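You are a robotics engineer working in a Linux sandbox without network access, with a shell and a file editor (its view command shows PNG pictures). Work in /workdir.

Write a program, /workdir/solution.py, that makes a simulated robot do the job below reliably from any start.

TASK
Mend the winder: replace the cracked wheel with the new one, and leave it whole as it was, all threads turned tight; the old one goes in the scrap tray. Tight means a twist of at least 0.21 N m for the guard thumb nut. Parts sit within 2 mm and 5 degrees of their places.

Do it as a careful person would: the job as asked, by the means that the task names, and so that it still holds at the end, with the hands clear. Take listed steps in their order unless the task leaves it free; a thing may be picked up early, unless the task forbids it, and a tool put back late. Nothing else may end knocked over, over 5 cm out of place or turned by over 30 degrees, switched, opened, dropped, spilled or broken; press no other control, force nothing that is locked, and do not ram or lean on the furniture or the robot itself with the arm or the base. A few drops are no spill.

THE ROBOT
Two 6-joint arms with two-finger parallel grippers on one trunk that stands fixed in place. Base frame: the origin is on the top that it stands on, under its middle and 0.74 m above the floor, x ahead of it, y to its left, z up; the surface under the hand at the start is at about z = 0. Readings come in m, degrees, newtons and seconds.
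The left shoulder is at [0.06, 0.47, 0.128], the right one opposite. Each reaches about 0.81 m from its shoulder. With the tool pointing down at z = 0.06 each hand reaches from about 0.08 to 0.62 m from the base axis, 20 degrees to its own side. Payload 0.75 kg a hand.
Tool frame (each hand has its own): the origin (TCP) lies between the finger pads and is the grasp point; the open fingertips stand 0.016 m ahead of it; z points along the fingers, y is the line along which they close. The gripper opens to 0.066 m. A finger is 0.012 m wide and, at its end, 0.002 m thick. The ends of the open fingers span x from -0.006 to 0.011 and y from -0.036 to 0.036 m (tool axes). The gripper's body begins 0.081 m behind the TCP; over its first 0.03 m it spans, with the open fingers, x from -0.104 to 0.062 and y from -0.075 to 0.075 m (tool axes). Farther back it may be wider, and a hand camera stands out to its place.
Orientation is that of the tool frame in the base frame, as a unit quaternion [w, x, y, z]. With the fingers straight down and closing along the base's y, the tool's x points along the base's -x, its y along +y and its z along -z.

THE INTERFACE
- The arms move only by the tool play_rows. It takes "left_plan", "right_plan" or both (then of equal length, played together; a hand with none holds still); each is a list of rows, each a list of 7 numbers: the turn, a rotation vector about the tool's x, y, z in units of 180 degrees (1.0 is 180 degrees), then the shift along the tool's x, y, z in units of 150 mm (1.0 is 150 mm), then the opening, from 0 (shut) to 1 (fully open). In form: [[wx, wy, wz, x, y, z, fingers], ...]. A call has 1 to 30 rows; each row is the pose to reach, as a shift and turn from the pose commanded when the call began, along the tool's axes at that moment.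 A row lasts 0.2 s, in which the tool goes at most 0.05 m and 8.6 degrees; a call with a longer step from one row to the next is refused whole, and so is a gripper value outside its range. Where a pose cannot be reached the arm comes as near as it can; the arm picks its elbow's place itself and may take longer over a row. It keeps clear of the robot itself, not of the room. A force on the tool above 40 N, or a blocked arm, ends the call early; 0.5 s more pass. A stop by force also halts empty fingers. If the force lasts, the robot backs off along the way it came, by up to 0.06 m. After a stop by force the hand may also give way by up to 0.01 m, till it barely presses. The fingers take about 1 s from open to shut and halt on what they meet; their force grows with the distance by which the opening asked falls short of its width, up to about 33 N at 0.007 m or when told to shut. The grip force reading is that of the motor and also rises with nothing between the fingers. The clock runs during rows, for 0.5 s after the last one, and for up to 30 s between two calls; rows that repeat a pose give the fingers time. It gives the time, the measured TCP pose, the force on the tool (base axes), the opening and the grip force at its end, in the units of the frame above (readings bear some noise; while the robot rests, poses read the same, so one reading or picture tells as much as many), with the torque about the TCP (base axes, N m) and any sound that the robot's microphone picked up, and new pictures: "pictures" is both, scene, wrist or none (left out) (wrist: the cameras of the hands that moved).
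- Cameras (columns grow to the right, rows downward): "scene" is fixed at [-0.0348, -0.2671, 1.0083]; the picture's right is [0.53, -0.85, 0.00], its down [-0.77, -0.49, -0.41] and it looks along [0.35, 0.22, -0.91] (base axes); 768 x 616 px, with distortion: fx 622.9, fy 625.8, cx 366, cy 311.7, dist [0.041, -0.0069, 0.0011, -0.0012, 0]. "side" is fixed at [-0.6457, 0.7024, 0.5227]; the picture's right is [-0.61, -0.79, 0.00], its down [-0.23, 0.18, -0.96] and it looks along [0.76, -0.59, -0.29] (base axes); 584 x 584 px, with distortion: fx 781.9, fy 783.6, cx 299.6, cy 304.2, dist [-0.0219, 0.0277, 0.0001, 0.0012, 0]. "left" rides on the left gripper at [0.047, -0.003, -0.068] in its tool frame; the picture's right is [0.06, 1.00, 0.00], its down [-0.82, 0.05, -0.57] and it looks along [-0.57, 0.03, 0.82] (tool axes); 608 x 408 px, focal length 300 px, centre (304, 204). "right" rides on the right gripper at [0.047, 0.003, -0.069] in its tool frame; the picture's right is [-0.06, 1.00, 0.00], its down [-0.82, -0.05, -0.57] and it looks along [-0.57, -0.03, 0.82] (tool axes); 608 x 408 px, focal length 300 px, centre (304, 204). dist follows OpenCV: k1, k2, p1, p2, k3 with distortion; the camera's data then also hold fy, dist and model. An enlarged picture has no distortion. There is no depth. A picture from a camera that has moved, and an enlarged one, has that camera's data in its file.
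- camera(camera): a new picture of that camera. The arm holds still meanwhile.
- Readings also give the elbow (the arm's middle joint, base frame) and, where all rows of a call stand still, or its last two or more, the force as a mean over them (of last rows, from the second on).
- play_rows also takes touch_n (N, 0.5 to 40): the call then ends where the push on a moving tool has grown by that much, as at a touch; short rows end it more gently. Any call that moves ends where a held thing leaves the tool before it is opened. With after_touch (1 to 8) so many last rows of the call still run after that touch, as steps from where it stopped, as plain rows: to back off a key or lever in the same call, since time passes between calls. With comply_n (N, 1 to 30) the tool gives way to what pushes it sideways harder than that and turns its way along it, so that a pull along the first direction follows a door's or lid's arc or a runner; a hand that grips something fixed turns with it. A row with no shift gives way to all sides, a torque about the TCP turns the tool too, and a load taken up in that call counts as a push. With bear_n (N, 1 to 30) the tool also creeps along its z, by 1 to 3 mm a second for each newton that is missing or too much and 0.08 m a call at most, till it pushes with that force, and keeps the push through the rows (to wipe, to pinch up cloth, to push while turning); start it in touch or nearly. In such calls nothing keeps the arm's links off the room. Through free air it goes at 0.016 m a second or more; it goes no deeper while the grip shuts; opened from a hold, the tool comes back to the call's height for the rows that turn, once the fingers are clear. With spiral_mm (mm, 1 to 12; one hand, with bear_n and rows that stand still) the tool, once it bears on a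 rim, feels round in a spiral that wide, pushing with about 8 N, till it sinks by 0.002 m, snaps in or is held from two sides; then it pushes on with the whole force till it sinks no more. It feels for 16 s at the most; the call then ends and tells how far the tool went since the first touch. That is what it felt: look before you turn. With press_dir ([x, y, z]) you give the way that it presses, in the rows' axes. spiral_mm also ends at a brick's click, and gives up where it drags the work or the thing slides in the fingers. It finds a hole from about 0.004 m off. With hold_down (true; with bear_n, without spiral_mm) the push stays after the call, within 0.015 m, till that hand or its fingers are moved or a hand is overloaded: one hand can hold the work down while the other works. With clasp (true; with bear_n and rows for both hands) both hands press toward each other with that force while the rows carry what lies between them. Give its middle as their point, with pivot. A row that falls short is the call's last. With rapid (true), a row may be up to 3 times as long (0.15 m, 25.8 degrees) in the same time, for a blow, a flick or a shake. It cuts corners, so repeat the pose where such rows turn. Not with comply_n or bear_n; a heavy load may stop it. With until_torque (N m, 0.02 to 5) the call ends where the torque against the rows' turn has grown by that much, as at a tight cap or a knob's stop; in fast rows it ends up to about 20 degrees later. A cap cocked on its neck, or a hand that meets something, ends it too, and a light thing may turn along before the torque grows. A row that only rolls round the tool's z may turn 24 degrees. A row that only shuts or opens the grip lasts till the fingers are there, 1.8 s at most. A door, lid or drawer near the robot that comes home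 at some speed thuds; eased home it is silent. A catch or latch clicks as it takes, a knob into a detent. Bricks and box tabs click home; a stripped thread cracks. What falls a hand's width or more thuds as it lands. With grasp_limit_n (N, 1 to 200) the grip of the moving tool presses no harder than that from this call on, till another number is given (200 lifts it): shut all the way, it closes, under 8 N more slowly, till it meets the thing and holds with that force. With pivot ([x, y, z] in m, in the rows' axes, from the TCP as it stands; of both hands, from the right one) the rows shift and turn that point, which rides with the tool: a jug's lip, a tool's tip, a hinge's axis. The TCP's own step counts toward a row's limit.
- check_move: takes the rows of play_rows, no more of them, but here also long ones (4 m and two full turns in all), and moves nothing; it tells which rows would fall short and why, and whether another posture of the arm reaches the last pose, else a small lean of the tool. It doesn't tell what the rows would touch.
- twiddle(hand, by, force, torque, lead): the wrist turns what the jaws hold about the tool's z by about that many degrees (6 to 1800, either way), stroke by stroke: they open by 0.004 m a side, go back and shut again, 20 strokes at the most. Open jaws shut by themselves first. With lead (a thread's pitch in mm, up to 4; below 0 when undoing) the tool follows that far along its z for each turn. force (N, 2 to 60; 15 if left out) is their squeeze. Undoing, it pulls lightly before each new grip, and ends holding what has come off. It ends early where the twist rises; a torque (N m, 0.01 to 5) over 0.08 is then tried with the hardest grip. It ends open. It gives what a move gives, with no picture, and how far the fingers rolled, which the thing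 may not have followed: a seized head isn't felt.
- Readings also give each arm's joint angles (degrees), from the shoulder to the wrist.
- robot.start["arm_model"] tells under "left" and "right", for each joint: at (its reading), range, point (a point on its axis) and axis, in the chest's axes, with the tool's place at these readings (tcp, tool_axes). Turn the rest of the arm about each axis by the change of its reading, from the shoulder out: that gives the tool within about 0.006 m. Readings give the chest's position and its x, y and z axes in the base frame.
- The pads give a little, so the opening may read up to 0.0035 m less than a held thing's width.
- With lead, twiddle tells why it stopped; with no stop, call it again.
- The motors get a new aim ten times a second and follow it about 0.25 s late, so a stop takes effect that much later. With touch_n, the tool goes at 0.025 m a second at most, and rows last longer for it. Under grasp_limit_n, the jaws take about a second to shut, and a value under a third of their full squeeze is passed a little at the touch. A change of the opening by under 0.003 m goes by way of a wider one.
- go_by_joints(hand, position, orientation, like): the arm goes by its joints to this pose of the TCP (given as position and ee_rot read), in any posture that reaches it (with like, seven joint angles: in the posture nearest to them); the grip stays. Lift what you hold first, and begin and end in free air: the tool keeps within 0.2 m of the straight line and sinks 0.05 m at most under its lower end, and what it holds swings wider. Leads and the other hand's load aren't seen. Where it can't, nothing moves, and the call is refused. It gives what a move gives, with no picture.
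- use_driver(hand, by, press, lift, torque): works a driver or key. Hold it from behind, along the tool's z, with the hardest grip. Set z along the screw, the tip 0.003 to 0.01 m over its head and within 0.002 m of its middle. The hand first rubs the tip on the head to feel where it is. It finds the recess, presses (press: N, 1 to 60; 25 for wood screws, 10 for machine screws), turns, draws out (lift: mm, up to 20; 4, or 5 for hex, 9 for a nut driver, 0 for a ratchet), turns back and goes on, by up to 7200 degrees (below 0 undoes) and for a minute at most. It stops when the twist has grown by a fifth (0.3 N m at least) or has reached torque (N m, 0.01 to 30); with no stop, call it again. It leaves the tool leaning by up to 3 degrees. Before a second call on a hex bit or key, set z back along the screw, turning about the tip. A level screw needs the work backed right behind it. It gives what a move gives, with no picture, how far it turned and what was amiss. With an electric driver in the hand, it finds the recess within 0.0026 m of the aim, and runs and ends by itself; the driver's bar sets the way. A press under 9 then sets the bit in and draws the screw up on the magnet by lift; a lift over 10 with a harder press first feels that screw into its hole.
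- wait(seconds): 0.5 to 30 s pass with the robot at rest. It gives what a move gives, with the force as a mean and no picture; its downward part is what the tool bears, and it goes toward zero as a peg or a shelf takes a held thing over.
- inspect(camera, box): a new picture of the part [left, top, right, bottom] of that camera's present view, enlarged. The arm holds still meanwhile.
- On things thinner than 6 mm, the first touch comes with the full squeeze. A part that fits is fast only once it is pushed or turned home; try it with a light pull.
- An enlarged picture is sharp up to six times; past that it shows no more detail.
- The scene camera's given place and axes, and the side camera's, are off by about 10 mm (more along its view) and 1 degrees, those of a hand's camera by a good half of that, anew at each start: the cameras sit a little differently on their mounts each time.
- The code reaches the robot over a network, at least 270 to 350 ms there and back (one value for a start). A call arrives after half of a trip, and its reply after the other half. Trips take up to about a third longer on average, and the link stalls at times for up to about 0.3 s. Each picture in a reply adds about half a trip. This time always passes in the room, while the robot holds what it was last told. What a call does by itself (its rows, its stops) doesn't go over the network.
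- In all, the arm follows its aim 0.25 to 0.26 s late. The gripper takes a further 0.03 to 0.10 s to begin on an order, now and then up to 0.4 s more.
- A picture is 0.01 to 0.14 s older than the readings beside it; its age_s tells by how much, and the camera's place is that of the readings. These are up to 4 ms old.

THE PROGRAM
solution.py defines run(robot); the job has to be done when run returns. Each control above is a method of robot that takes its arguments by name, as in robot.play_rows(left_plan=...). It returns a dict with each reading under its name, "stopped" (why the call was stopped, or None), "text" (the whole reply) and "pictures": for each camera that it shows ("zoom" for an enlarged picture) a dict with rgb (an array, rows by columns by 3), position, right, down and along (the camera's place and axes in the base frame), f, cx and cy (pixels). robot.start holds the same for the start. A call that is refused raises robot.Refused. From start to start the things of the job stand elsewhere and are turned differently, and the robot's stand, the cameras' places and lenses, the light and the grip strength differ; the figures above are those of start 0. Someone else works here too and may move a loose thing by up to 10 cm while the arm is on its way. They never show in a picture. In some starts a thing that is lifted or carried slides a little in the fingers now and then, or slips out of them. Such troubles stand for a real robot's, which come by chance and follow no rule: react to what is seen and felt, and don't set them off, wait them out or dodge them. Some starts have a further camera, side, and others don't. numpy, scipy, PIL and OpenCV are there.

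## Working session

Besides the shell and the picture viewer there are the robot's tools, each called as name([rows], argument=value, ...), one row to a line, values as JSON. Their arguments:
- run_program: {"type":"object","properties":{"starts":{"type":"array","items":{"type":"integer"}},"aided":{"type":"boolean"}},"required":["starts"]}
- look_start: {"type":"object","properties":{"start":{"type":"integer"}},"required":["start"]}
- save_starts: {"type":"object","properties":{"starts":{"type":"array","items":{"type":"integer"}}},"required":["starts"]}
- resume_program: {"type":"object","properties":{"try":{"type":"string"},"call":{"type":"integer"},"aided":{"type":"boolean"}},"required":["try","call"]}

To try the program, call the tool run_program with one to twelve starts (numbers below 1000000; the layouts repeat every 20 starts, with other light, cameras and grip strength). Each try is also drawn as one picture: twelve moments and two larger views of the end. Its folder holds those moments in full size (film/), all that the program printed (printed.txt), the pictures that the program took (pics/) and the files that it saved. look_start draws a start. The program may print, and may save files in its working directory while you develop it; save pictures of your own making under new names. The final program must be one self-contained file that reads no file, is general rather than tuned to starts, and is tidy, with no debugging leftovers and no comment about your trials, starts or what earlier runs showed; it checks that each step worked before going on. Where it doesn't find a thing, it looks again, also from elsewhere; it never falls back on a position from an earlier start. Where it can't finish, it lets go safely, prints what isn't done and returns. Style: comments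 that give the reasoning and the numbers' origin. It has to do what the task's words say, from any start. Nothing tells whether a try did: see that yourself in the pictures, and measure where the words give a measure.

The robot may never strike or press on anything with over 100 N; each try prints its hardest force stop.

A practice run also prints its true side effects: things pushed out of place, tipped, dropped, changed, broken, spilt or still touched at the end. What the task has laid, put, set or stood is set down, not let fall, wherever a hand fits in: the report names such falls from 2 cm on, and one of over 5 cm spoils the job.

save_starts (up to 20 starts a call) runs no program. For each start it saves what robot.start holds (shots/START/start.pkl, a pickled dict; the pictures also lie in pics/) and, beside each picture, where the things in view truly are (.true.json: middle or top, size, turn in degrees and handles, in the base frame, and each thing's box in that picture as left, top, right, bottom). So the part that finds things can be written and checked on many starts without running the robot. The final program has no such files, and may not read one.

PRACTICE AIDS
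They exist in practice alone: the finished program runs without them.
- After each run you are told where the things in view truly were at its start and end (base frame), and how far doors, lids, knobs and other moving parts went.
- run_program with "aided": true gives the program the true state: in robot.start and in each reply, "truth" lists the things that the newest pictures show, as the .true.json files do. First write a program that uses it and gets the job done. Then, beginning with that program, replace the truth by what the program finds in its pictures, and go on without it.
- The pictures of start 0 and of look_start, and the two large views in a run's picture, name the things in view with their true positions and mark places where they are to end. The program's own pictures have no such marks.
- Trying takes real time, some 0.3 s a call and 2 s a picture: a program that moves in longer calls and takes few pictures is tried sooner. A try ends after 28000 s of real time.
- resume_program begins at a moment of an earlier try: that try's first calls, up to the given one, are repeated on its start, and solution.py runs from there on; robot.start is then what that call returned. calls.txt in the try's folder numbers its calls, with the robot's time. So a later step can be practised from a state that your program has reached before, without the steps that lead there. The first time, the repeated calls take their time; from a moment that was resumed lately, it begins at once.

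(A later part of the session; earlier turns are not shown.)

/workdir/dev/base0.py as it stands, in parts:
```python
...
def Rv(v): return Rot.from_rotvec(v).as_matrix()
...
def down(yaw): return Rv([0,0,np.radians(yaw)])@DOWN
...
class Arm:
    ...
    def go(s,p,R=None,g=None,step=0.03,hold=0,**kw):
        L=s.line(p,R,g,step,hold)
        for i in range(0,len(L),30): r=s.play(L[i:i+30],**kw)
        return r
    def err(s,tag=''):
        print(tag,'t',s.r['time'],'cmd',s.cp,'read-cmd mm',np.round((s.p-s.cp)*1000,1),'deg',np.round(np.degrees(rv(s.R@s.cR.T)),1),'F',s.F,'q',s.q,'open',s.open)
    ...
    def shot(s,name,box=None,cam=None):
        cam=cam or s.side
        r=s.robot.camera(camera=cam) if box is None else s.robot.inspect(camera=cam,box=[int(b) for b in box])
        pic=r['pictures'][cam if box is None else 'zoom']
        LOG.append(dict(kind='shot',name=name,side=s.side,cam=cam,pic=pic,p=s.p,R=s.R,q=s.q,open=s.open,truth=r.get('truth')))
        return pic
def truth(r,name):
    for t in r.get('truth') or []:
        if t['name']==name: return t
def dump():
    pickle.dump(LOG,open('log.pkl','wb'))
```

```bash
cd /workdir; cat runs/004_start0/printed.txt | cut -c1-260
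```

```text
above t 1.7 cmd [0.295 0.08  0.179] read-cmd mm [-0.5  4.7  0. ] deg [ 0.5  0.3 -0.2] F [-3.9  5.7 -1.7] q [58.7 18.9  0.  73.7  0.  88.  58.4] open 0.0662
time: 1.7
left_position: [0.2945, 0.0847, 0.179]
left_ee_rot: [-0.003, 0.002, 1.0, 0.004]
left_force: [-3.9, 5.7, -1.7]
left_moment: [0.11, 0.06, -0.02]
left_opening: 0.0662
left_grip_force: 0.1
left_joint angles: [58.7, 18.9, 0.0, 73.7, 0.0, 88.0, 58.4]
left_elbow: [0.1419, 0.3401, 0.3931]
right_position: [0.3006, -0.4703, 0.325]
right_ee_rot: [-0.005, -0.002, 1.0, -0.001]
right_force: [0.1, -0.6, 0.3]
right_moment: [0.07, -0.01, 0.05]
right_opening: 0.066
right_grip_force: 0.0
right_joint angles: [0.0, -19.1, 0.0, 90.9, -0.1, 108.9, -0.3]
right_elbow: [0.0187, -0.4711, 0.4314]
left joints allow a turn about the tool's z of: [230.0, -110.0]
chest position: [0.0001, -0.0001, 0.128]
chest axes: [[1.0, 0.0, 0.0], [0.0, 1.0, 0.0], [0.0, 0.0, 1.0]]
dict_keys(['stopped', 'text', 'time', 'left_position', 'left_ee_rot', 'left_force', 'left_moment', 'left_opening', 'left_grip_force', 'left_joint angles', 'left_elbow', 'right_position', 'right_ee_rot', 'right_force', 'right_moment', 'right_opening', 'right_gr
wait t 3.6 cmd [0.295 0.08  0.179] read-cmd mm [0.1 3.9 0.4] deg [ 0.3  0.2 -0.1] F [-3.1  6.4 -2.4] q [58.7 19.   0.  73.5  0.  88.  58.5] open 0.0662
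[1, 0, 0] 1  moved [ 1.1 -2.   0. ] t 5.1 cmd [0.297 0.08  0.179] read-cmd mm [-0.8  1.9  0.4] deg [ 0.2  0.2 -0.1] F [-4.1  7.4 -2. ] q [58.7 19.3  0.  73.   0.1 88.  58.5] open 0.0662
[1, 0, 0] 1  moved [ 1.  -0.6  0.1] t 6.1 cmd [0.299 0.08  0.179] read-cmd mm [-1.8  1.3  0.5] deg [ 0.2  0.1 -0.1] F [-4.6  6.9 -2.9] q [58.6 19.5  0.  72.7  0.1 88.  58.4] open 0.0662
[1, 0, 0] 1  moved [ 2.3 -0.1 -0.3] t 7.2 cmd [0.301 0.08  0.179] read-cmd mm [-1.5  1.2  0.2] deg [ 0.2  0.1 -0.1] F [-4.5  6.3 -2. ] q [58.4 19.8  0.  72.3  0.1 88.1 58.2] open 0.0662
[1, 0, 0] 1  moved [ 0.9 -0.5  0. ] t 8.3 cmd [0.303 0.08  0.179] read-cmd mm [-2.6  0.7  0.2] deg [ 0.2  0.1 -0.1] F [-4.2  5.9 -2.3] q [58.3 20.   0.  72.   0.1 88.2 58.1] open 0.0662
[1, 0, 0] 1  moved [2.8 0.  0. ] t 9.3 cmd [0.305 0.08  0.179] read-cmd mm [-1.8  0.7  0.2] deg [ 0.2  0.1 -0.1] F [-4.4  6.  -2.6] q [58.  20.3  0.  71.6  0.1 88.4 57.8] open 0.0662
[1, 0, 0] 1  moved [ 2.3 -0.2 -0.3] t 10.4 cmd [0.307 0.08  0.179] read-cmd mm [-1.5  0.5 -0.1] deg [ 0.2  0.1 -0.1] F [-3.9  6.9 -3.2] q [57.8 20.6  0.  71.2  0.1 88.5 57.6] open 0.0662
[1, 0, 0] -1  moved [0.2 0.  0.1] t 11.5 cmd [0.305 0.08  0.179] read-cmd mm [0.7 0.5 0. ] deg [ 0.2  0.1 -0.1] F [-2.2  2.9 -1.8] q [57.8 20.6  0.  71.1  0.1 88.5 57.6] open 0.0662
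[1, 0, 0] -1  moved [-0.2 -0.1 -0.1] t 12.5 cmd [0.303 0.08  0.179] read-cmd mm [ 2.5  0.4 -0.1] deg [ 0.2  0.1 -0.1] F [-0.1 -0.3  1.1] q [57.8 20.6  0.  71.1  0.1 88.5 57.7] open 0.0662
[1, 0, 0] -1  moved [-2.5 -1.2 -0.3] t 13.5 cmd [0.301 0.08  0.179] read-cmd mm [ 2.  -0.8 -0.4] deg [ 0.2  0.2 -0.1] F [ 2.2 -4.1  2.2] q [58.1 20.6  0.  71.2  0.1 88.5 57.9] open 0.0662
[1, 0, 0] -1  moved [-1.8 -0.2 -1.8] t 14.6 cmd [0.299 0.08  0.179] read-cmd mm [ 2.2 -1.  -2.2] deg [ 0.5  0.3 -0.1] F [ 2.9 -4.1  1.7] q [58.3 20.6  0.  71.6  0.1 88.3 58.1] open 0.0662
[1, 0, 0] -1  moved [-2.   0.6 -3.5] t 15.6 cmd [0.297 0.08  0.179] read-cmd mm [ 2.2 -0.4 -5.7] deg [ 0.7  0.5 -0.1] F [ 3.6 -6.5  2.5] q [58.5 20.6  0.  72.2  0.1 88.1 58.4] open 0.0662
[1, 0, 0] -1  moved [-1.8 -0.6 -1.3] t 16.6 cmd [0.295 0.08  0.179] read-cmd mm [ 2.4 -1.  -7. ] deg [ 0.8  0.5 -0. ] F [ 4.9 -8.   2.1] q [58.7 20.5  0.  72.6  0.1 87.8 58.7] open 0.0662
[0, 1, 0] 1  moved [-1.1  0.9 -0.5] t 17.7 cmd [0.295 0.082 0.179] read-cmd mm [ 1.3 -2.1 -7.5] deg [0.8 0.5 0.1] F [ 4.5 -8.2  1.7] q [58.8 20.3  0.  73.   0.1 87.6 58.8] open 0.0662
[0, 1, 0] 1  moved [-0.6  1.3  1.1] t 18.7 cmd [0.295 0.084 0.179] read-cmd mm [ 0.7 -2.8 -6.4] deg [0.8 0.5 0.1] F [ 5.7 -8.2  1. ] q [58.8 19.9  0.  73.4  0.1 87.6 58.8] open 0.0662
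[0, 1, 0] 1  moved [-1.   2.  -0.3] t 19.8 cmd [0.295 0.086 0.179] read-cmd mm [-0.3 -2.8 -6.7] deg [ 0.8  0.5 -0. ] F [ 5.1 -7.3  1.2] q [58.7 19.5  0.  74.1  0.1 87.4 58.7] open 0.0662
[0, 1, 0] 1  moved [ 0.5  2.1 -0.5] t 20.9 cmd [0.295 0.088 0.179] read-cmd mm [ 0.2 -2.7 -7.2] deg [ 0.8  0.5 -0. ] F [ 5.  -7.8  1.9] q [58.5 19.2  0.  74.6  0.1 87.2 58.5] open 0.0662
[0, 1, 0] 1  moved [-0.7  1.8  0.2] t 21.9 cmd [0.295 0.09  0.179] read-cmd mm [-0.5 -2.9 -7. ] deg [ 0.8  0.5 -0. ] F [ 5.1 -7.6  2.4] q [58.5 18.8  0.  75.2  0.1 87.  58.4] open 0.0662
[0, 1, 0] 1  moved [0.3 2.1 0.3] t 22.9 cmd [0.295 0.092 0.179] read-cmd mm [-0.2 -2.8 -6.7] deg [ 0.8  0.5 -0. ] F [ 4.1 -7.1  1.7] q [58.3 18.5  0.  75.7  0.1 86.8 58.2] open 0.0662
[0, 1, 0] -1  moved [-0.1  0.1  0.1] t 23.9 cmd [0.295 0.09  0.179] read-cmd mm [-0.3 -0.7 -6.6] deg [ 0.8  0.5 -0. ] F [ 0.5 -1.3 -1.7] q [58.3 18.4  0.  75.7  0.1 86.8 58.2] open 0.0662
[0, 1, 0] -1  moved [ 0.9 -1.   2.4] t 25.0 cmd [0.295 0.088 0.179] read-cmd mm [ 0.6  0.3 -4.2] deg [ 0.5  0.3 -0. ] F [-2.5  3.6 -3.9] q [58.3 18.4  0.  75.3  0.1 87.  58.2] open 0.0662
[0, 1, 0] -1  moved [ 0.1 -0.2  0.4] t 26.0 cmd [0.295 0.086 0.179] read-cmd mm [ 0.7  2.1 -3.8] deg [ 0.5  0.3 -0. ] F [-2.4  4.4 -2.5] q [58.3 18.4  0.  75.2  0.  87.  58.2] open 0.0662
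[0, 1, 0] -1  moved [-0.9 -2.   2.2] t 27.0 cmd [0.295 0.084 0.179] read-cmd mm [-0.2  2.1 -1.6] deg [ 0.2  0.1 -0. ] F [-3.4  6.2 -2.6] q [58.5 18.4  0.  74.7  0.  87.1 58.5] open 0.0662
[0, 1, 0] -1  moved [ 0.9 -2.   1.2] t 28.0 cmd [0.295 0.082 0.179] read-cmd mm [ 0.7  2.1 -0.4] deg [ 0.1  0.  -0. ] F [-4.4  6.9 -2.8] q [58.6 18.8  0.  74.   0.  87.3 58.6] open 0.0662
[0, 1, 0] -1  moved [ 0.4 -2.1  0.5] t 29.1 cmd [0.295 0.08  0.179] read-cmd mm [1.1 2.  0.1] deg [0.  0.  0.1] F [-3.6  5.7 -2.4] q [58.6 19.1  0.  73.4  0.  87.5 58.7] open 0.0662
[0, 0, 1] 1  moved [-0.6 -0.2  0.5] t 30.1 cmd [0.295 0.08  0.181] read-cmd mm [ 0.5  1.8 -1.4] deg [0.1 0.1 0.1] F [-3.8  5.9 -2. ] q [58.7 19.2  0.  73.2  0.  87.8 58.8] open 0.0662
[0, 0, 1] 1  moved [ 0.3 -0.2  2.2] t 31.1 cmd [0.295 0.08  0.183] read-cmd mm [ 0.8  1.6 -1.2] deg [0.1 0.1 0.1] F [-3.9  7.1 -3.2] q [58.8 19.2  0.  72.8  0.  88.2 58.8] open 0.0662
[0, 0, 1] 1  moved [-0.8  0.2  0.9] t 32.2 cmd [0.295 0.08  0.185] read-cmd mm [ 0.   1.8 -2.3] deg [0.3 0.2 0.1] F [-2.   5.4 -3. ] q [58.8 19.2  0.  72.6  0.  88.6 58.8] open 0.0662
[0, 0, 1] 1  moved [ 0.1 -0.5  2.8] t 33.2 cmd [0.295 0.08  0.187] read-cmd mm [ 0.1  1.3 -1.5] deg [0.2 0.1 0.1] F [-3.8  5.9 -3.2] q [58.8 19.2  0.  72.   0.  89.  58.8] open 0.0662
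[0, 0, 1] 1  moved [0.2 0.  2.1] t 34.3 cmd [0.295 0.08  0.189] read-cmd mm [ 0.3  1.3 -1.4] deg [0.2 0.1 0.1] F [-2.1  5.7 -2.5] q [58.8 19.2  0.  71.6  0.  89.3 58.8] open 0.0662
[0, 0, 1] 1  moved [ 0.  -0.6  3.3] t 35.5 cmd [0.295 0.08  0.191] read-cmd mm [ 0.3  0.7 -0.1] deg [0.1 0.1 0.1] F [-3.9  5.8 -2.3] q [58.8 19.3  0.  71.   0.  89.9 58.8] open 0.0662
[0, 0, 1] -1  moved [ 0.1 -0.2  0. ] t 36.5 cmd [0.295 0.08  0.189] read-cmd mm [0.4 0.5 1.9] deg [ 0.  0. -0.] F [-0.5  1.2 -0.1] q [58.8 19.3  0.  70.9  0.  89.9 58.8] open 0.0662
[0, 0, 1] -1  moved [ 0.6 -0.7 -0.1] t 37.6 cmd [0.295 0.08  0.187] read-cmd mm [ 1.  -0.2  3.8] deg [-0.3 -0.2 -0. ] F [ 1.  -0.4  2.9] q [58.8 19.3  0.  71.   0.  89.5 58.8] open 0.0662
[0, 0, 1] -1  moved [-0.1 -0.1 -2.9] t 38.7 cmd [0.295 0.08  0.185] read-cmd mm [ 0.9 -0.3  2.9] deg [-0.2 -0.1 -0. ] F [ 1.  -2.2  2.4] q [58.8 19.3  0.  71.5  0.  89.  58.8] open 0.0662
[0, 0, 1] -1  moved [-0.1  0.2 -2.1] t 39.7 cmd [0.295 0.08  0.183] read-cmd mm [ 0.8 -0.1  2.8] deg [-0.1 -0.1 -0. ] F [ 1.9 -3.   3.1] q [58.8 19.3  0.  71.9  0.  88.7 58.8] open 0.0662
[0, 0, 1] -1  moved [ 0.2 -0.2 -1.2] t 40.9 cmd [0.295 0.08  0.181] read-cmd mm [ 1.  -0.3  3.6] deg [-0.3 -0.2 -0. ] F [ 0.3 -2.4  2.8] q [58.8 19.3  0.  72.1  0.  88.3 58.8] open 0.0662
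[0, 0, 1] -1  moved [ 0.   0.1 -2. ] t 41.9 cmd [0.295 0.08  0.179] read-cmd mm [ 1.  -0.2  3.6] deg [-0.2 -0.1 -0. ] F [-0.5 -0.1  1.6] q [58.8 19.3  0.  72.5  0.  88.  58.8] open 0.0662
real 38.939157485961914
yaw 0 t 43.5 cmd [0.295 0.08  0.139] read-cmd mm [ 1.  -0.4  3.5] deg [-0.5 -0.3  0. ] F [ 1.2 -2.4  2.4] q [58.8 20.   0.  79.1  0.  80.5 58.8] open 0.0662
yaw 45 t 46.5 cmd [0.295 0.08  0.139] read-cmd mm [ 1.4 -0.1  2.9] deg [-0.2 -0.3  0. ] F [-1.4  2.1  0.1] q [ 58.8  20.    0.   79.1  -0.1  80.5 103.8] open 0.0662
yaw -45 t 50.7 cmd [0.295 0.08  0.139] read-cmd mm [0.8 0.5 1.8] deg [ 0.1 -0.   0.3] F [-1.5  3.8 -0.4] q [58.9 20.2  0.  79.2 -0.1 80.7 14.1] open 0.0662
yaw -90 t 53.7 cmd [0.295 0.08  0.139] read-cmd mm [1.  0.1 1.2] deg [-0.1 -0.1  0.3] F [ 0.6 -2.2  2. ] q [ 58.9  20.2   0.   79.2  -0.1  80.5 -30.8] open 0.0662
real 52.63119029998779
 t 58.4 cmd [0.295 0.08  0.139] read-cmd mm [0.5 0.5 0.7] deg [ 0.1 -0.1 -0.1] F [-1.   0.5  1.5] q [58.9 20.2  0.  79.3 -0.1 80.6 58.8] open 0.033
 t 61.2 cmd [0.295 0.08  0.139] read-cmd mm [0.6 0.5 0.4] deg [ 0.1 -0.1 -0.1] F [ 0.2 -0.3  0.2] q [58.9 20.2  0.  79.3 -0.1 80.6 58.8] open 0.0
```

```bash
cd /workdir; cat > dev/mont.py <<'E'
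import sys, pickle, cv2, numpy as np, glob
def montage(ims, cols=3, names=None, size=None):
    size=size or ims[0].shape[1::-1]
    out=[]
    for i,im in enumerate(ims):
        im=cv2.resize(np.ascontiguousarray(im),size,interpolation=cv2.INTER_AREA).copy()
        if names: cv2.putText(im,str(names[i]),(4,18),0,0.6,(0,255,255),2)
        out.append(im)
    while len(out)%cols: out.append(np.zeros_like(out[0]))
    return np.vstack([np.hstack(out[i:i+cols]) for i in range(0,len(out),cols)])
if __name__=='__main__':
    d=glob.glob('runs/%s*'%sys.argv[1])[0]
    L=[l for l in pickle.load(open(d+'/log.pkl','rb')) if l['kind']=='shot']
    if len(sys.argv)>2: L=[l for l in L if l['name'] in sys.argv[2].split(',')]
    cv2.imwrite('view/m.jpg',montage([l['pic']['rgb'][:,:,::-1] for l in L],3 if len(L)>4 else 2,[l['name'] for l in L],(608,408)),[1,92])
E
python3 dev/mont.py 004 y0,y45,y-45,y-90,half,shut
```

```text
(no output)
```

View /workdir/view/m.jpg

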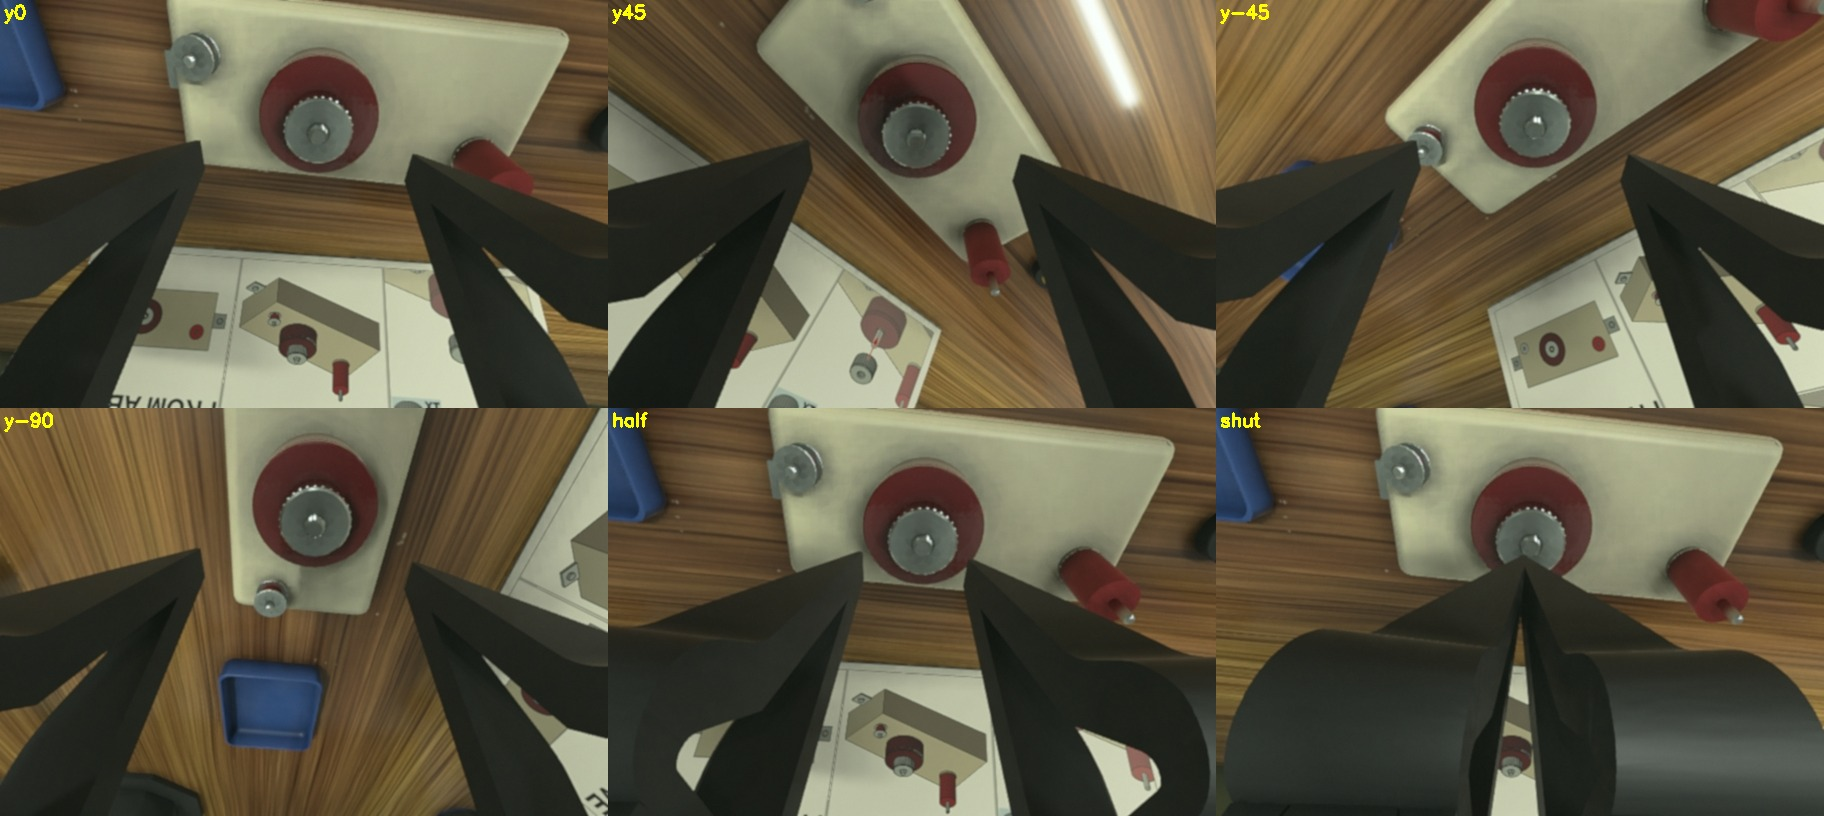

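View /workdir/runs/004_start0/film.png

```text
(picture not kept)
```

```bash
cd /workdir; cat dev/base0.py - > solution.py <<'E'
def run(robot):
    a=Arm(robot,'left')
    c=np.array(truth(robot.start,'guard thumb nut')['centre'])
    k=0
    a.go(c+[0,0,0.12],down(0))
    for g in (1,0.75,0.5,0.25,0,1):
        a.go(a.cp,g=g,hold=3); a.err('g')
        a.shot('f%d'%k); a.shot('fz%d'%k,[152,82,456,286]); k+=1
    for yaw,h in ((0,0.14),(-60,0.14),(-120,0.14),(-180,0.14),(-180,0.08),(-120,0.08),(-60,0.08),(0,0.08),(60,0.08),(90,0.12)):
        if abs(yaw)<=120: pass
        R=down(yaw)
        a.go(c+[0,0,h]-R[:,0]*(h-0.03)*0.4*0,R,hold=2); a.err('v'); a.shot('v%d'%k); k+=1
    a.go(c+[0,0,0.12],down(0))
    for yaw in (0,-60):
        for lean in (20,40):
            R=down(yaw)@Rv([0,-np.radians(lean),0])
            a.go(c-R[:,2]*0.09+[0,0,0.02],R,hold=2); a.err('l'); a.shot('v%d'%k); k+=1
        a.go(c+[0,0,0.12],down(yaw))
    a.go(c+[0,0,0.12],down(0))
    for d in ([0,0.06,0.07],[0,-0.06,0.07],[0.04,0,0.07],[0,0,0.03]):
        a.go(c+d,down(0),hold=2); a.shot('v%d'%k); a.shot('vz%d'%k,[152,22,456,226]); k+=1
    dump()
E
```

```text
(no output)
```

run_program(starts=[0], aided=true)

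```text
start 0: the program ran to its end; ended at 81 s after 63 calls; force stops 0; side effects: none; picture: runs/005_start0/film.png
truly, at the start (base frame, m): new wheel middle [0.298, 0.292, 0.007], turned 17.0 degrees; wheel guard middle [0.295, 0.08, 0.059], turned -90.0 degrees; guard thumb nut middle [0.295, 0.08, 0.079], turned -90.0 degrees; scrap tray top [0.275, -0.16, 0.004], turned -90.0 degrees; leaflet middle [0.547, 0.097, 0.133], turned -87.0 degrees; flask cup middle [0.615, -0.46, 0.232], turned -90.0 degrees; vacuum flask middle [0.615, -0.46, 0.127], turned -90.0 degrees; scrap tray middle [0.275, -0.16, 0.013], turned -90.0 degrees
truly, at the end (base frame, m): new wheel middle [0.298, 0.292, 0.007], turned 17.0 degrees; wheel guard middle [0.295, 0.08, 0.059], turned -90.0 degrees; guard thumb nut middle [0.295, 0.08, 0.079], turned -90.0 degrees; scrap tray top [0.275, -0.16, 0.004], turned -90.0 degrees; leaflet middle [0.547, 0.097, 0.133], turned -87.0 degrees; scrap tray middle [0.275, -0.16, 0.013], turned -90.0 degrees; flask cup middle [0.615, -0.46, 0.232], turned -90.0 degrees; vacuum flask middle [0.615, -0.46, 0.127], turned -90.0 degrees
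pen 0.016
g t 15.0 cmd [0.295 0.08  0.199] read-cmd mm [0.3 1.5 1. ] deg [ 0.1  0.  -0.1] F [-1.2  1.9 -0.4] q [58.8 19.2  0.  69.3  0.  91.6 58.6] open 0.0
g t 18.4 cmd [0.295 0.08  0.199] read-cmd mm [0.3 1.4 1. ] deg [ 0.1  0.  -0.1] F [-1.4  1.  -0.3] q [58.8 19.2  0.  69.3  0.  91.6 58.6] open 0.066
v t 20.7 cmd [0.295 0.08  0.219] read-cmd mm [-0.2  2.4  0.1] deg [ 0.1  0.1 -0.1] F [-3.4  6.6 -3.5] q [58.8 19.2  0.  65.6  0.  95.4 58.6] open 0.066
v t 24.1 cmd [0.295 0.08  0.219] read-cmd mm [ 0.9  0.5 -0.4] deg [0.  0.  0.4] F [-1.6  2.6 -1.7] q [58.8 19.6  0.  65.1  0.  95.3 -0.9] open 0.066
v t 27.6 cmd [0.295 0.08  0.219] read-cmd mm [ 0.5  0.9 -0. ] deg [0.2 0.3 0.7] F [-3.6  7.8 -4.4] q [ 58.8  19.7   0.   64.9   0.   95.7 -60.6] open 0.066
v t 31.0 cmd [0.295 0.08  0.219] read-cmd mm [ 0.8  0.2 -0. ] deg [0.1 0.1 0.3] F [-2.   2.4 -1.9] q [  58.8   19.7    0.    64.8    0.    95.6 -120.9] open 0.066
v t 33.3 cmd [0.295 0.08  0.159] read-cmd mm [0.7 0.3 2.2] deg [-0.   0.1  0.3] F [ 0.7 -0.9  1.1] q [  58.8   19.6    0.    76.     0.    84.4 -120.9] open 0.066
v t 36.6 cmd [0.295 0.08  0.159] read-cmd mm [ 1.6 -0.2  1.7] deg [-0.1 -0.3 -0.1] F [ 1.1 -3.   2.4] q [ 58.9  19.7   0.   76.1  -0.2  84.1 -61.3] open 0.066
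v t 39.9 cmd [0.295 0.08  0.159] read-cmd mm [1.4 0.5 0.9] deg [-0.  -0.3 -0.2] F [ 1.  -1.3  1.2] q [58.9 19.7  0.  76.2 -0.2 84.1 -1.3] open 0.066
v t 43.2 cmd [0.295 0.08  0.159] read-cmd mm [1.  0.2 0.6] deg [ 0.  -0.1  0.1] F [0.6 0.3 1. ] q [58.9 19.7  0.  76.2 -0.1 84.  58.9] open 0.066
v t 46.6 cmd [0.295 0.08  0.159] read-cmd mm [1.  0.3 0.5] deg [ 0.1 -0.2 -0.2] F [-1.   3.1 -1.1] q [ 58.9  19.7   0.   76.2  -0.2  84.1 118.7] open 0.066
v t 49.2 cmd [0.295 0.08  0.199] read-cmd mm [ 0.5  1.1 -7.7] deg [ 0.8  0.3 -0.2] F [-1.4  2.6 -4.2] q [ 58.9  19.8   0.   70.1  -0.2  91.  148.7] open 0.066
l t 54.8 cmd [0.2642 0.08   0.1836] read-cmd mm [ 1.2 -2.  -4.2] deg [ 0.7 -0.   0.2] F [ 2.6 -5.8  1.1] q [ 70.8  12.    0.   86.1 -19.6  76.6  74.5] open 0.066
l t 57.1 cmd [0.2371 0.08   0.1679] read-cmd mm [ 0.9 -1.2 -4. ] deg [0.9 0.1 0.2] F [ 0.5 -5.8  0.1] q [ 82.8  10.4   0.   98.1 -42.   72.1  96.3] open 0.066
l t 62.3 cmd [0.2796 0.1067 0.1836] read-cmd mm [ 0.7 -1.5 -5. ] deg [0.6 0.3 0.3] F [ 2.8 -5.7  1.6] q [ 58.7   1.2   0.  100.3   0.3  59.2  -1.3] open 0.066
l t 64.7 cmd [0.2661 0.1301 0.1679] read-cmd mm [-0.6  0.2 -1.8] deg [ 0.8  0.1 -0. ] F [ 3.7 -4.   1.4] q [ 58.5 -12.6   0.  124.7   1.6  28.6  -2.8] open 0.066
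```

```bash
cd /workdir; python3 dev/mont.py 005 fz0,fz2,fz4,v6,v9,v17,v19,vz23,v23
```

```text
(no output)
```

View /workdir/view/m.jpg

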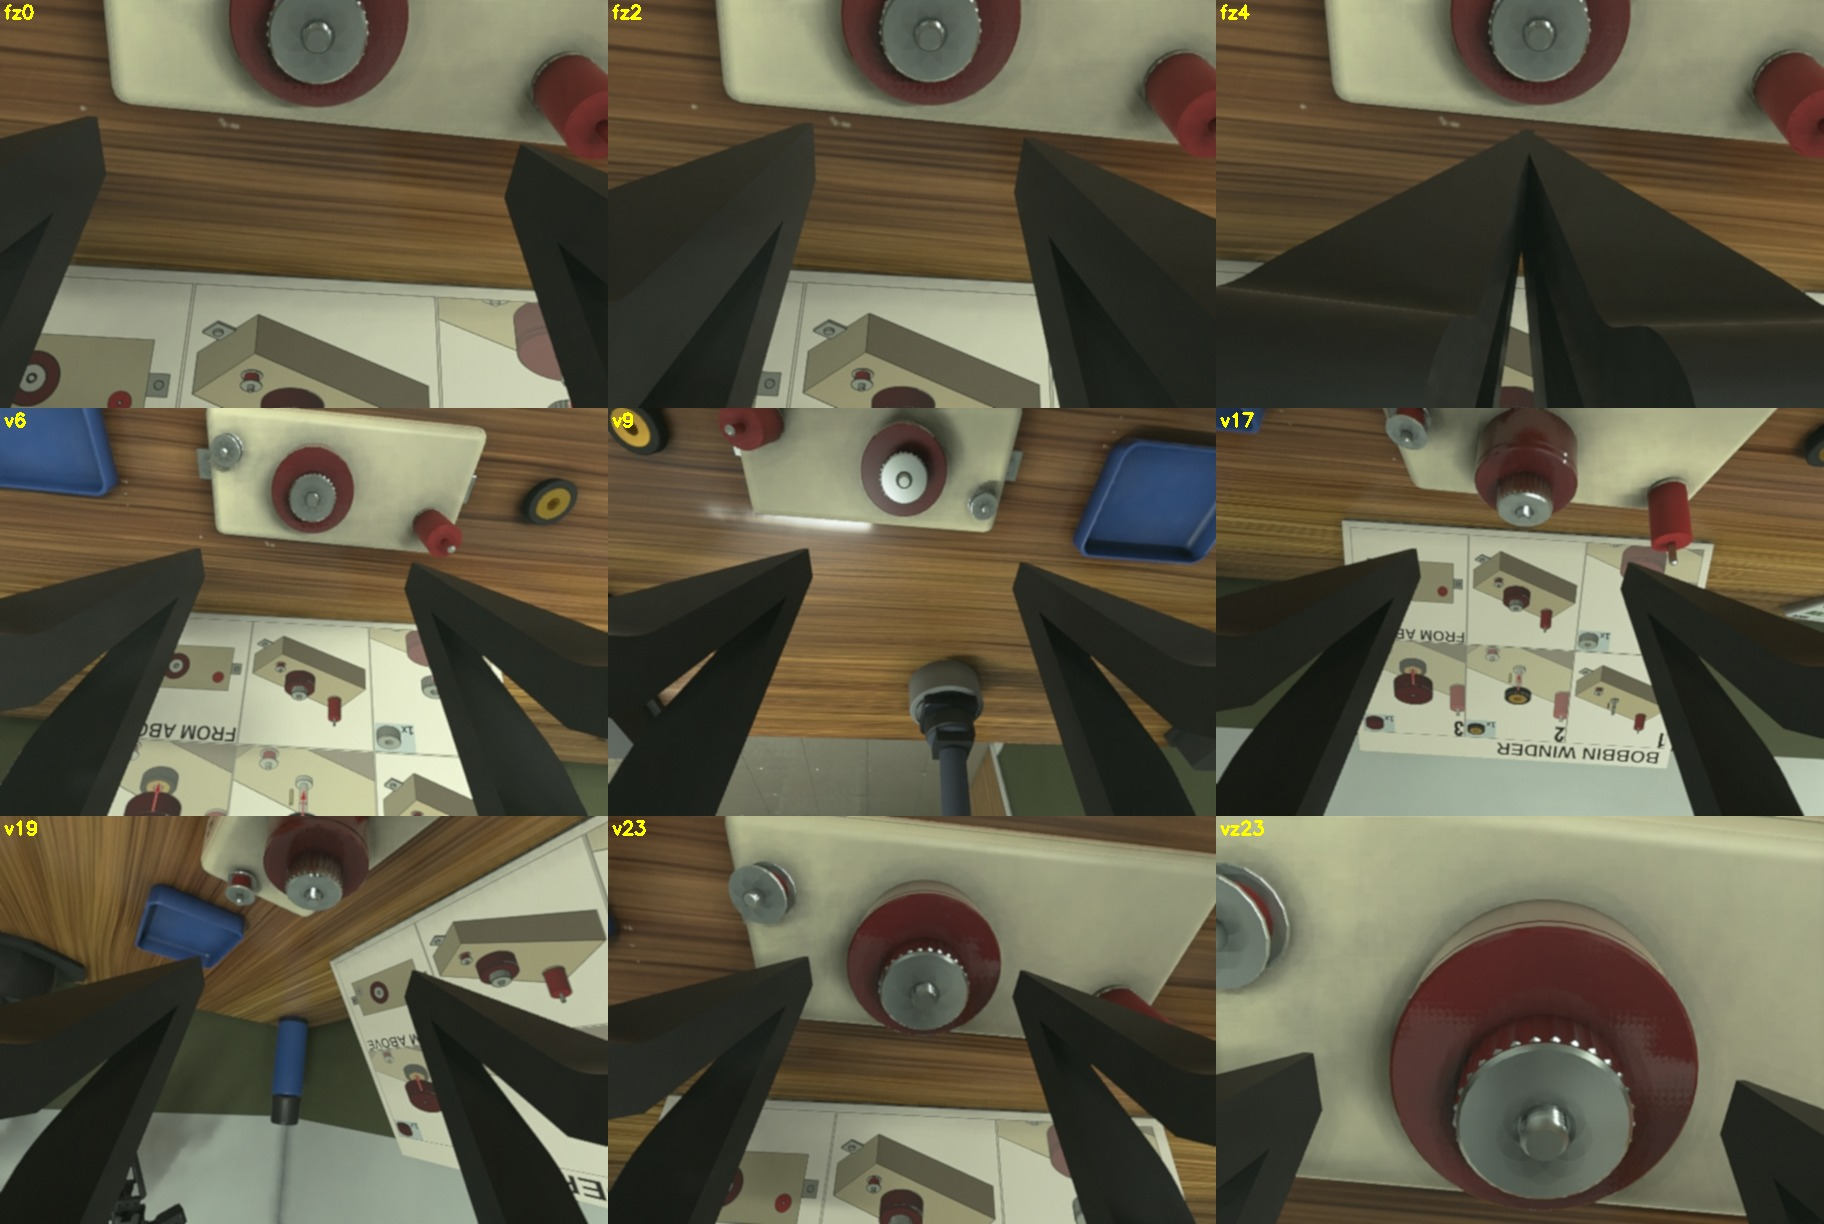

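```bash
cd /workdir; cat > dev/geo0.py <<'E'
import pickle, json, cv2, numpy as np
np.set_printoptions(precision=4, suppress=True, linewidth=200)
p=json.load(open('runs/003_start2/pics/007_zoom.json'))
def bp(u,v,z):
    d=np.array(p['along'])+np.array(p['right'])*(u-p['cx'])/p['f']+np.array(p['down'])*(v-614-p['cy'])/p['f']
    c=np.array(p['position']); return c+d*(z-c[2])/d[2]
o=bp(394,912,0.072); print(o, p['f'])
for n,(u,v,z) in dict(nut=(386,891,.087),tip=(384,888,.092),spool=(138,790,.09),spoolb=(165,820,.046),bob=(556,998,.06),c1=(128,750,.043),c2=(645,846,.043),c3=(600,1086,.043),c4=(62,975,.043),tabR=(662,998,.002),gl=(312,912,.072),gr=(476,912,.072)).items():
    print(n, bp(u,v,z)-[o[0],o[1],0])
# colours
import glob
for s in range(20):
    d=pickle.load(open(f'shots/{s}/start.pkl','rb')); P=d['pictures']['scene']
    th={t['name']:t for t in json.load(open(f'shots/{s}/pics/000_scene.true.json'))['things'] if 'box' in t}
    im=P['rgb']
    g=th['wheel guard']['box']; w=th['new wheel']['box']
    a=im[g[1]:g[3],g[0]:g[2]].reshape(-1,3).astype(float); red=(a[:,0]-a[:,1])/(a[:,0]+a[:,1])
    b=im[w[1]:w[3],w[0]:w[2]].reshape(-1,3).astype(float); yel=(b[:,1]-b[:,2])/(b[:,1]+b[:,2]+20)
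    k=im[g[1]-5:g[3]+5,g[0]-5:g[2]+5].reshape(-1,3).astype(float)
    print(s,'guard',np.median(a[red>np.percentile(red,75)],0),'cream',np.median(k[k[:,1]>np.percentile(k[:,1],80)],0),'hub',np.median(b[yel>np.percentile(yel,88)],0),'tyre',np.median(b[b.sum(1)<np.percentile(b.sum(1),25)],0),'wood',np.median(im[w[1]-25:w[3]+25,w[0]-25:w[2]+25].reshape(-1,3),0))
E
python3 dev/geo0.py
```

```text
[0.1786 0.0909 0.072 ] 2861.9
nut [0.0035 0.0009 0.087 ]
tip [0.0033 0.0006 0.092 ]
spool [0.0223 0.0944 0.09  ]
spoolb [0.024  0.0969 0.046 ]
bob [-0.0174 -0.0612  0.06  ]
c1 [0.0484 0.1181 0.043 ]
c2 [ 0.0482 -0.0778  0.043 ]
c3 [-0.0427 -0.0808  0.043 ]
c4 [-0.0392  0.12    0.043 ]
tabR [ 0.0019 -0.0903  0.002 ]
gl [-0.0055  0.0286  0.072 ]
gr [ 0.0055 -0.0286  0.072 ]
0 guard [89. 45. 42.] cream [173. 172. 140.] hub [113.5  93.5  40. ] tyre [38. 37. 28.] wood [101.  77.  53.]
1 guard [89. 43. 41.] cream [184. 190. 157.] hub [120. 105.  44.] tyre [46. 45. 32.] wood [106.  89.  61.]
2 guard [110.  62.  57.] cream [232. 229. 189.] hub [160.5 132.5  56. ] tyre [58. 52. 37.] wood [127.  97.  67.]
3 guard [91. 46. 39.] cream [180. 169. 126.] hub [121.  97.  36.] tyre [41. 37. 24.] wood [101.  74.  46.]
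4 guard [91. 44. 39.] cream [212.  203.  161.5] hub [146. 117.  48.] tyre [49. 45. 28.] wood [129.  95.  64.]
5 guard [105.  54.  47.] cream [213. 195. 149.] hub [146. 110.  42.] tyre [57. 44. 24.] wood [151. 104.  56.]
6 guard [104.  52.  46.] cream [208. 203. 156.] hub [150. 122.  46.] tyre [55.  50.5 33. ] wood [134. 100.  58.]
7 guard [88. 52. 52.] cream [185. 186. 161.] hub [120.  98.  43.] tyre [43. 40. 30.] wood [104.  80.  54.]
8 guard [106.  61.  56.] cream [212. 202. 166.] hub [149. 113.  45.] tyre [49. 41. 25.] wood [132.  92.  60.]
9 guard [117.  70.  65.] cream [236. 236. 199.] hub [159.  127.5  55. ] tyre [49. 44. 31.] wood [137. 105.  68.]
10 guard [98. 55. 49.] cream [195. 179. 139.] hub [171. 129.  51.] tyre [54. 46. 30.] wood [138. 100.  59.]
11 guard [81. 46. 43.] cream [163. 166. 140.] hub [121. 101.  43.] tyre [39.  32.5 24.5] wood [99. 77. 54.]
12 guard [93. 45. 39.] cream [191. 176. 137.] hub [133.  105.5  42. ] tyre [47. 42. 28.] wood [112.  82.  52.]
13 guard [97. 55. 50.] cream [196. 188. 148.] hub [137. 110.  44.] tyre [47.  41.  28.5] wood [112.  84.  57.]
14 guard [81. 41. 36.] cream [186. 184. 143.] hub [125. 105.  44.] tyre [42. 38. 21.] wood [125.  96.  55.]
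15 guard [94. 56. 50.] cream [196. 186. 148.] hub [122.5  99.   41. ] tyre [45. 42. 26.] wood [103.  75.  50.]
16 guard [91. 49. 44.] cream [192. 180. 141.] hub [112.  88.  36.] tyre [56. 50. 33.] wood [126.  90.  55.]
17 guard [119.  62.  54.] cream [236. 224. 175.] hub [159. 121.  47.] tyre [53. 47. 31.] wood [133.  97.  61.]
18 guard [93. 54. 48.] cream [192. 189. 149.] hub [111.  91.  38.] tyre [47.  42.5 31. ] wood [99. 73. 49.]
19 guard [77. 37. 32.] cream [157.5 148.  113. ] hub [108.  87.  32.] tyre [46. 40. 25.] wood [101.  71.  41.]
```

```bash
cd /workdir; cat > dev/vis0.py <<'E'
import numpy as np, cv2, pickle, glob
from scipy.spatial.transform import Rotation as Rot
from scipy.ndimage import map_coordinates, gaussian_filter1d
np.set_printoptions(precision=4, suppress=True, linewidth=200)
def rv(R): return Rot.from_matrix(R).as_rotvec()
def Rv(v): return Rot.from_rotvec(v).as_matrix()
def unit(v): return v/np.linalg.norm(v,axis=-1,keepdims=True)
class View:
    def __init__(s,pic):
        s.rgb=pic['rgb'].astype(np.float32)
        s.p=np.array(pic['position'],float); s.R=Rot.from_matrix(np.c_[pic['right'],pic['down'],pic['along']]).as_matrix()
        s.f=pic['f']; s.c=np.array([pic['cx'],pic['cy']])-0.5
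    def project(s,P,p=None,R=None):
        q=(P-(s.p if p is None else p))@(s.R if R is None else R)
        return q[...,:2]/np.maximum(q[...,2:],1e-4)*s.f+s.c
    def sample(s,uv):
        return cv2.remap(s.rgb,uv[...,0].astype(np.float32),uv[...,1].astype(np.float32),cv2.INTER_LINEAR,borderMode=cv2.BORDER_REPLICATE)
def hsv(c):
    h=cv2.cvtColor(np.ascontiguousarray(c,np.float32).reshape(-1,1,3),cv2.COLOR_RGB2HSV).reshape(c.shape)
    return (h[...,0]+60)%360-60,h[...,1],h[...,2]
def ramp(x,a,b): return np.clip((x-a)/(b-a),0,1)
def red(c):
    h,s,v=hsv(c); return ramp(abs(h-2),22,12)*ramp(s,.15,.3)*ramp(v,20,35)
def cream(c):
    h,s,v=hsv(c); return ramp(s,.45,.35)*ramp(v,60,90)*ramp(h,28,40)*ramp(h,110,90)*ramp(s,.05,.1)
def wood(c):
    h,s,v=hsv(c); return ramp(h,10,18)*ramp(h,48,40)*ramp(s,.22,.35)*ramp(v,25,40)
def grey(c):
    h,s,v=hsv(c); return ramp(s,.25,.15)*ramp(v,45,60)
def dark(c):
    h,s,v=hsv(c); return ramp(v,75,55)*ramp(s,.5,.35)
def yellow(c):
    h,s,v=hsv(c); return ramp(h,32,38)*ramp(h,62,55)*ramp(s,.4,.55)*ramp(v,55,75)
def measure(view,P,T,N,inside,outside,reach,gap=2.5):
    """returns edge pixels, normals, ok"""
    uv=view.project(P); t=unit(view.project(P+1e-4*T)-uv); n=t[:,::-1]*[1,-1]
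    n*=np.sign(((view.project(P+1e-4*N)-uv)*n).sum(1))[:,None]
    g=int(gap*2); m=g+4
    s=np.arange(-2*reach-m,2*reach+m+1)*0.5
    prof=sum(view.sample(uv[:,None]+s[None,:,None]*n[:,None]+k*t[:,None]) for k in(-1,0,1))/3
    grad=np.linalg.norm(gaussian_filter1d(prof,1.4,axis=1,order=1),axis=2)
    a,b=inside(prof),outside(prof)
    fit=np.roll(a,g,1)*np.roll(b,-g,1)
    peak=(grad>=np.roll(grad,1,1))&(grad>np.roll(grad,-1,1))
    sc=grad*fit*peak*(fit>.25)*(1-.5*(s/(reach+1))**2); sc[:,:m]=0; sc[:,-m:]=0
    k=sc.argmax(1); i=np.arange(len(k)); ok=sc[i,k]>1.0
    k=np.clip(k,1,len(s)-2)
    l,c,r=grad[i,k-1],grad[i,k],grad[i,k+1]
    off=s[k]+0.25*(l-r)/np.minimum(l-2*c+r,-1e-6)
    e=uv+np.clip(off,-reach-1,reach+1)[:,None]*n
    H,W=view.rgb.shape[:2]
    ok&=(e[:,0]>4)&(e[:,0]<W-5)&(e[:,1]>4)&(e[:,1]<H-5)
    return e,n,ok
def ring(c,r,n=72):
    a=np.arange(n)*2*np.pi/n; N=np.c_[np.cos(a),np.sin(a),0*a]
    return np.array(c)+r*N, np.c_[-N[:,1],N[:,0],0*a], N
def flanks(c,r,z0,z1,eye,n=10):
    d=eye[:2]-c[:2]; D=np.linalg.norm(d); a=np.arctan2(d[1],d[0]); h=np.arccos(min(r/D,1))
    N=np.repeat([[np.cos(a+h),np.sin(a+h),0],[np.cos(a-h),np.sin(a-h),0]],n,0)
    P=np.r_[c[:2],0]+r*N; P[:,2]=np.tile(np.linspace(z0,z1,n),2)
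    return P,np.tile([0,0,1.],(2*n,1)),N
def bar(A,B,r,eye,out,n):
    T=unit(B-A); d=eye-A; d-=T*(d@T); D=np.linalg.norm(d); u=d/D; w=np.cross(T,u); w*=np.sign(w@out)
    N=u*r/D+w*np.sqrt(1-(r/D)**2)
    return np.linspace(A,B,n)+r*N,np.tile(T,(n,1)),np.tile(N,(n,1))
def hidden(P,eye,cyls):
    d=eye-P; out=np.zeros(len(P),bool)
    for x,y,r,z0,z1 in cyls:
        ta=(z0-P[:,2])/d[:,2]; tb=(z1-P[:,2])/d[:,2]; lo=np.maximum(np.minimum(ta,tb),0.01); hi=np.minimum(np.maximum(ta,tb),1)
        o=P[:,:2]-[x,y]; t=np.clip(-(o*d[:,:2]).sum(1)/(d[:,:2]**2).sum(1),lo,np.maximum(hi,lo))
        out|=(hi>lo)&(np.linalg.norm(o+t[:,None]*d[:,:2],axis=1)<r)
    return out
E
cat > dev/ba.py <<'E'
from vis0 import *
from mont import montage
from scipy.optimize import least_squares
M=dict(x0=-.045,x1=.045,y0=-.08,y1=.12,rho=.006,top=.046,sx=.022,sy=.095,sr=.012,sz=.09,gr=.0275,nr=.0135,bx=-.02,by=-.062,br=.01,bz=.06,gz=.072,nz=.087)
free=['x0','x1','y0','y1','rho','sx','sy','sr','sz','gr','nr','bx','by','br','bz']
def contours(M,eye):
    out=[]; r=M['rho']; z=M['top']-r
    x0,x1,y0,y1=M['x0']+r,M['x1']-r,M['y0']+r,M['y1']-r
    for nm,A,B,o,n in (('x0',[x0,y0+.004,z],[x0,y1-.004,z],[-1,0,0],50),('x1',[x1,y0+.004,z],[x1,y1-.004,z],[1,0,0],50),('y0',[x0+.004,y0,z],[x1-.004,y0,z],[0,-1,0],25),('y1',[x0+.004,y1,z],[x1-.004,y1,z],[0,1,0],25)):
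        A,B,o=map(np.array,(A,B,o))
        P,T,N=bar(A,B,r,eye,o+[0,0,.2],n)
        out.append((nm,P,T,N,cream,wood,np.full(n,(eye-A)@o<r)))
    notred=lambda c:1-red(c)
    c=np.array([M['sx'],M['sy'],M['sz']])
    P,T,N=ring(c,M['sr'],36); out.append(('st',P,T,N,red,notred,((eye-P)*N).sum(1)<0))
    P,T,N=flanks(c,M['sr'],.054,M['sz']-.002,eye); out.append(('sf',P,T,N,red,notred,np.full(len(P),np.linalg.norm(eye[:2]-c[:2])>.03)))
    P,T,N=ring([0,0,M['gz']-.0005],M['gr'],90); out.append(('g',P,T,N,red,notred,((eye-P)*N).sum(1)<0.03))
    P,T,N=ring([0,0,M['nz']-.0005],M['nr'],48); out.append(('n',P,T,N,grey,red,np.ones(48,bool)))
    P,T,N=ring([M['bx'],M['by'],M['bz']],M['br'],36); out.append(('b',P,T,N,grey,lambda c:np.maximum(cream(c),wood(c)),((eye-P)*N).sum(1)<0))
    return out
def cyls(M): return dict(g=(0,0,.029,.046,.072),n=(0,0,.0155,.072,.087),s=(M['sx'],M['sy'],M['sr']+.001,.046,M['sz']),b=(M['bx'],M['by'],M['br']+.001,.046,M['bz']))
def observe(v,M,reach):
    obs=[]
    for nm,P,T,N,a,b,vis in contours(M,v.p):
        e,n,ok=measure(v,P,T,N,a,b,reach)
        ok&=vis&~hidden(P,v.p,[c for k,c in cyls(M).items() if k!=nm[0]])
        obs.append((e,n,ok))
    return obs
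def resid(v,obs,M,x):
    p=v.p+x[:3]; R=Rv(x[3:])@v.R
    return np.concatenate([((v.project(c[1],p,R)-e)*n).sum(1)[ok] for c,(e,n,ok) in zip(contours(M,p),obs)])
def step(v,x): v.p=v.p+x[:3]; v.R=Rv(x[3:])@v.R
if __name__=='__main__':
    L=[l for d in ('004','005') for l in pickle.load(open(glob.glob('runs/%s*/log.pkl'%d)[0],'rb')) if l['kind']=='shot' and l['name'][0] in 'avy' or l.get('name')=='f0']
    L=[l for l in L if not l['name'].startswith('vz')]
    V=[]
    for l in L:
        v=View(l['pic']); v.p-=[.295,.08,0]; V.append(v)
        for reach in (25,15,8,5):
            obs=observe(v,M,reach)
            step(v,least_squares(lambda x:np.r_[resid(v,obs,M,x),x[:3]/.005,x[3:]/.05],np.zeros(6),loss='soft_l1',f_scale=2,x_scale=[.001]*3+[.01]*3).x)
    for reach in (6,4,3,2):
        O=[observe(v,M,reach) for v in V]
        for it in range(3):
            # Gauss-Newton with block structure
            nf=len(free); Js=[]; rs=[]
            for k,(v,o) in enumerate(zip(V,O)):
                r0=resid(v,o,M,np.zeros(6)); J=np.zeros((len(r0),nf+6*len(V)))
                for j,f in enumerate(free): J[:,j]=(resid(v,o,{**M,f:M[f]+1e-5},np.zeros(6))-r0)/1e-5
                for j in range(6): J[:,nf+6*k+j]=(resid(v,o,M,np.eye(6)[j]*1e-5)-r0)/1e-5
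                w=1/np.sqrt(1+(r0/(reach/8))**2); Js.append(J*w[:,None]); rs.append(r0*w)
            J=np.vstack(Js); r=np.concatenate(rs); H=J.T@J+np.eye(J.shape[1])*1e3
            x=-np.linalg.solve(H,J.T@r)
            for j,f in enumerate(free): M[f]+=x[j]
            for k,v in enumerate(V): step(v,x[nf+6*k:nf+6*k+6])
        print(reach,np.std(r),{k:round(M[k]*1000,2) for k in free})
    print(dict(zip(free,np.round(np.sqrt(np.diag(np.linalg.inv(H)))[:nf]*np.std(r)*1000,2))))
    ims=[]
    for l,v,o in zip(L,V,O):
        v0=View(l['pic']); v0.p-=[.295,.08,0]
        dR=v.R@v0.R.T; tcp=l['p']-[.295,.08,0]
        print(l['name'],'n',sum(k.sum() for _,_,k in o),'rms %.2f'%np.median(abs(resid(v,o,M,np.zeros(6)))),'tcp err',np.round((v.p+dR@(tcp-v0.p)-tcp)*1000,1),'rot',np.round(np.degrees(rv(dR)),2),l['q'])
        im=v.rgb[:,:,::-1].astype(np.uint8).copy()
        for c,(e,n,ok) in zip(contours(M,v.p),o):
            for u,k in zip(v.project(c[1]),ok): cv2.circle(im,(int(round(u[0])),int(round(u[1]))),1,(0,255,0) if k else (255,0,255),-1)
        ims.append(im)
    cv2.imwrite('view/m.jpg',montage(ims[1::4][:6],3))
    pickle.dump((L,V),open('dev/ba.pkl','wb'))
E
time PYTHONPATH=dev python3 dev/ba.py
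```

```text
Traceback (most recent call last):
  File "/workdir/dev/ba.py", line 1, in <module>
    from vis0 import *
  File "/workdir/dev/vis0.py", line 1, in <module>
    import numpy as np, cv2, pickle, glob
ModuleNotFoundError: No module named 'cv2'

real	0m0.323s
user	0m0.278s
sys	0m0.078s
```

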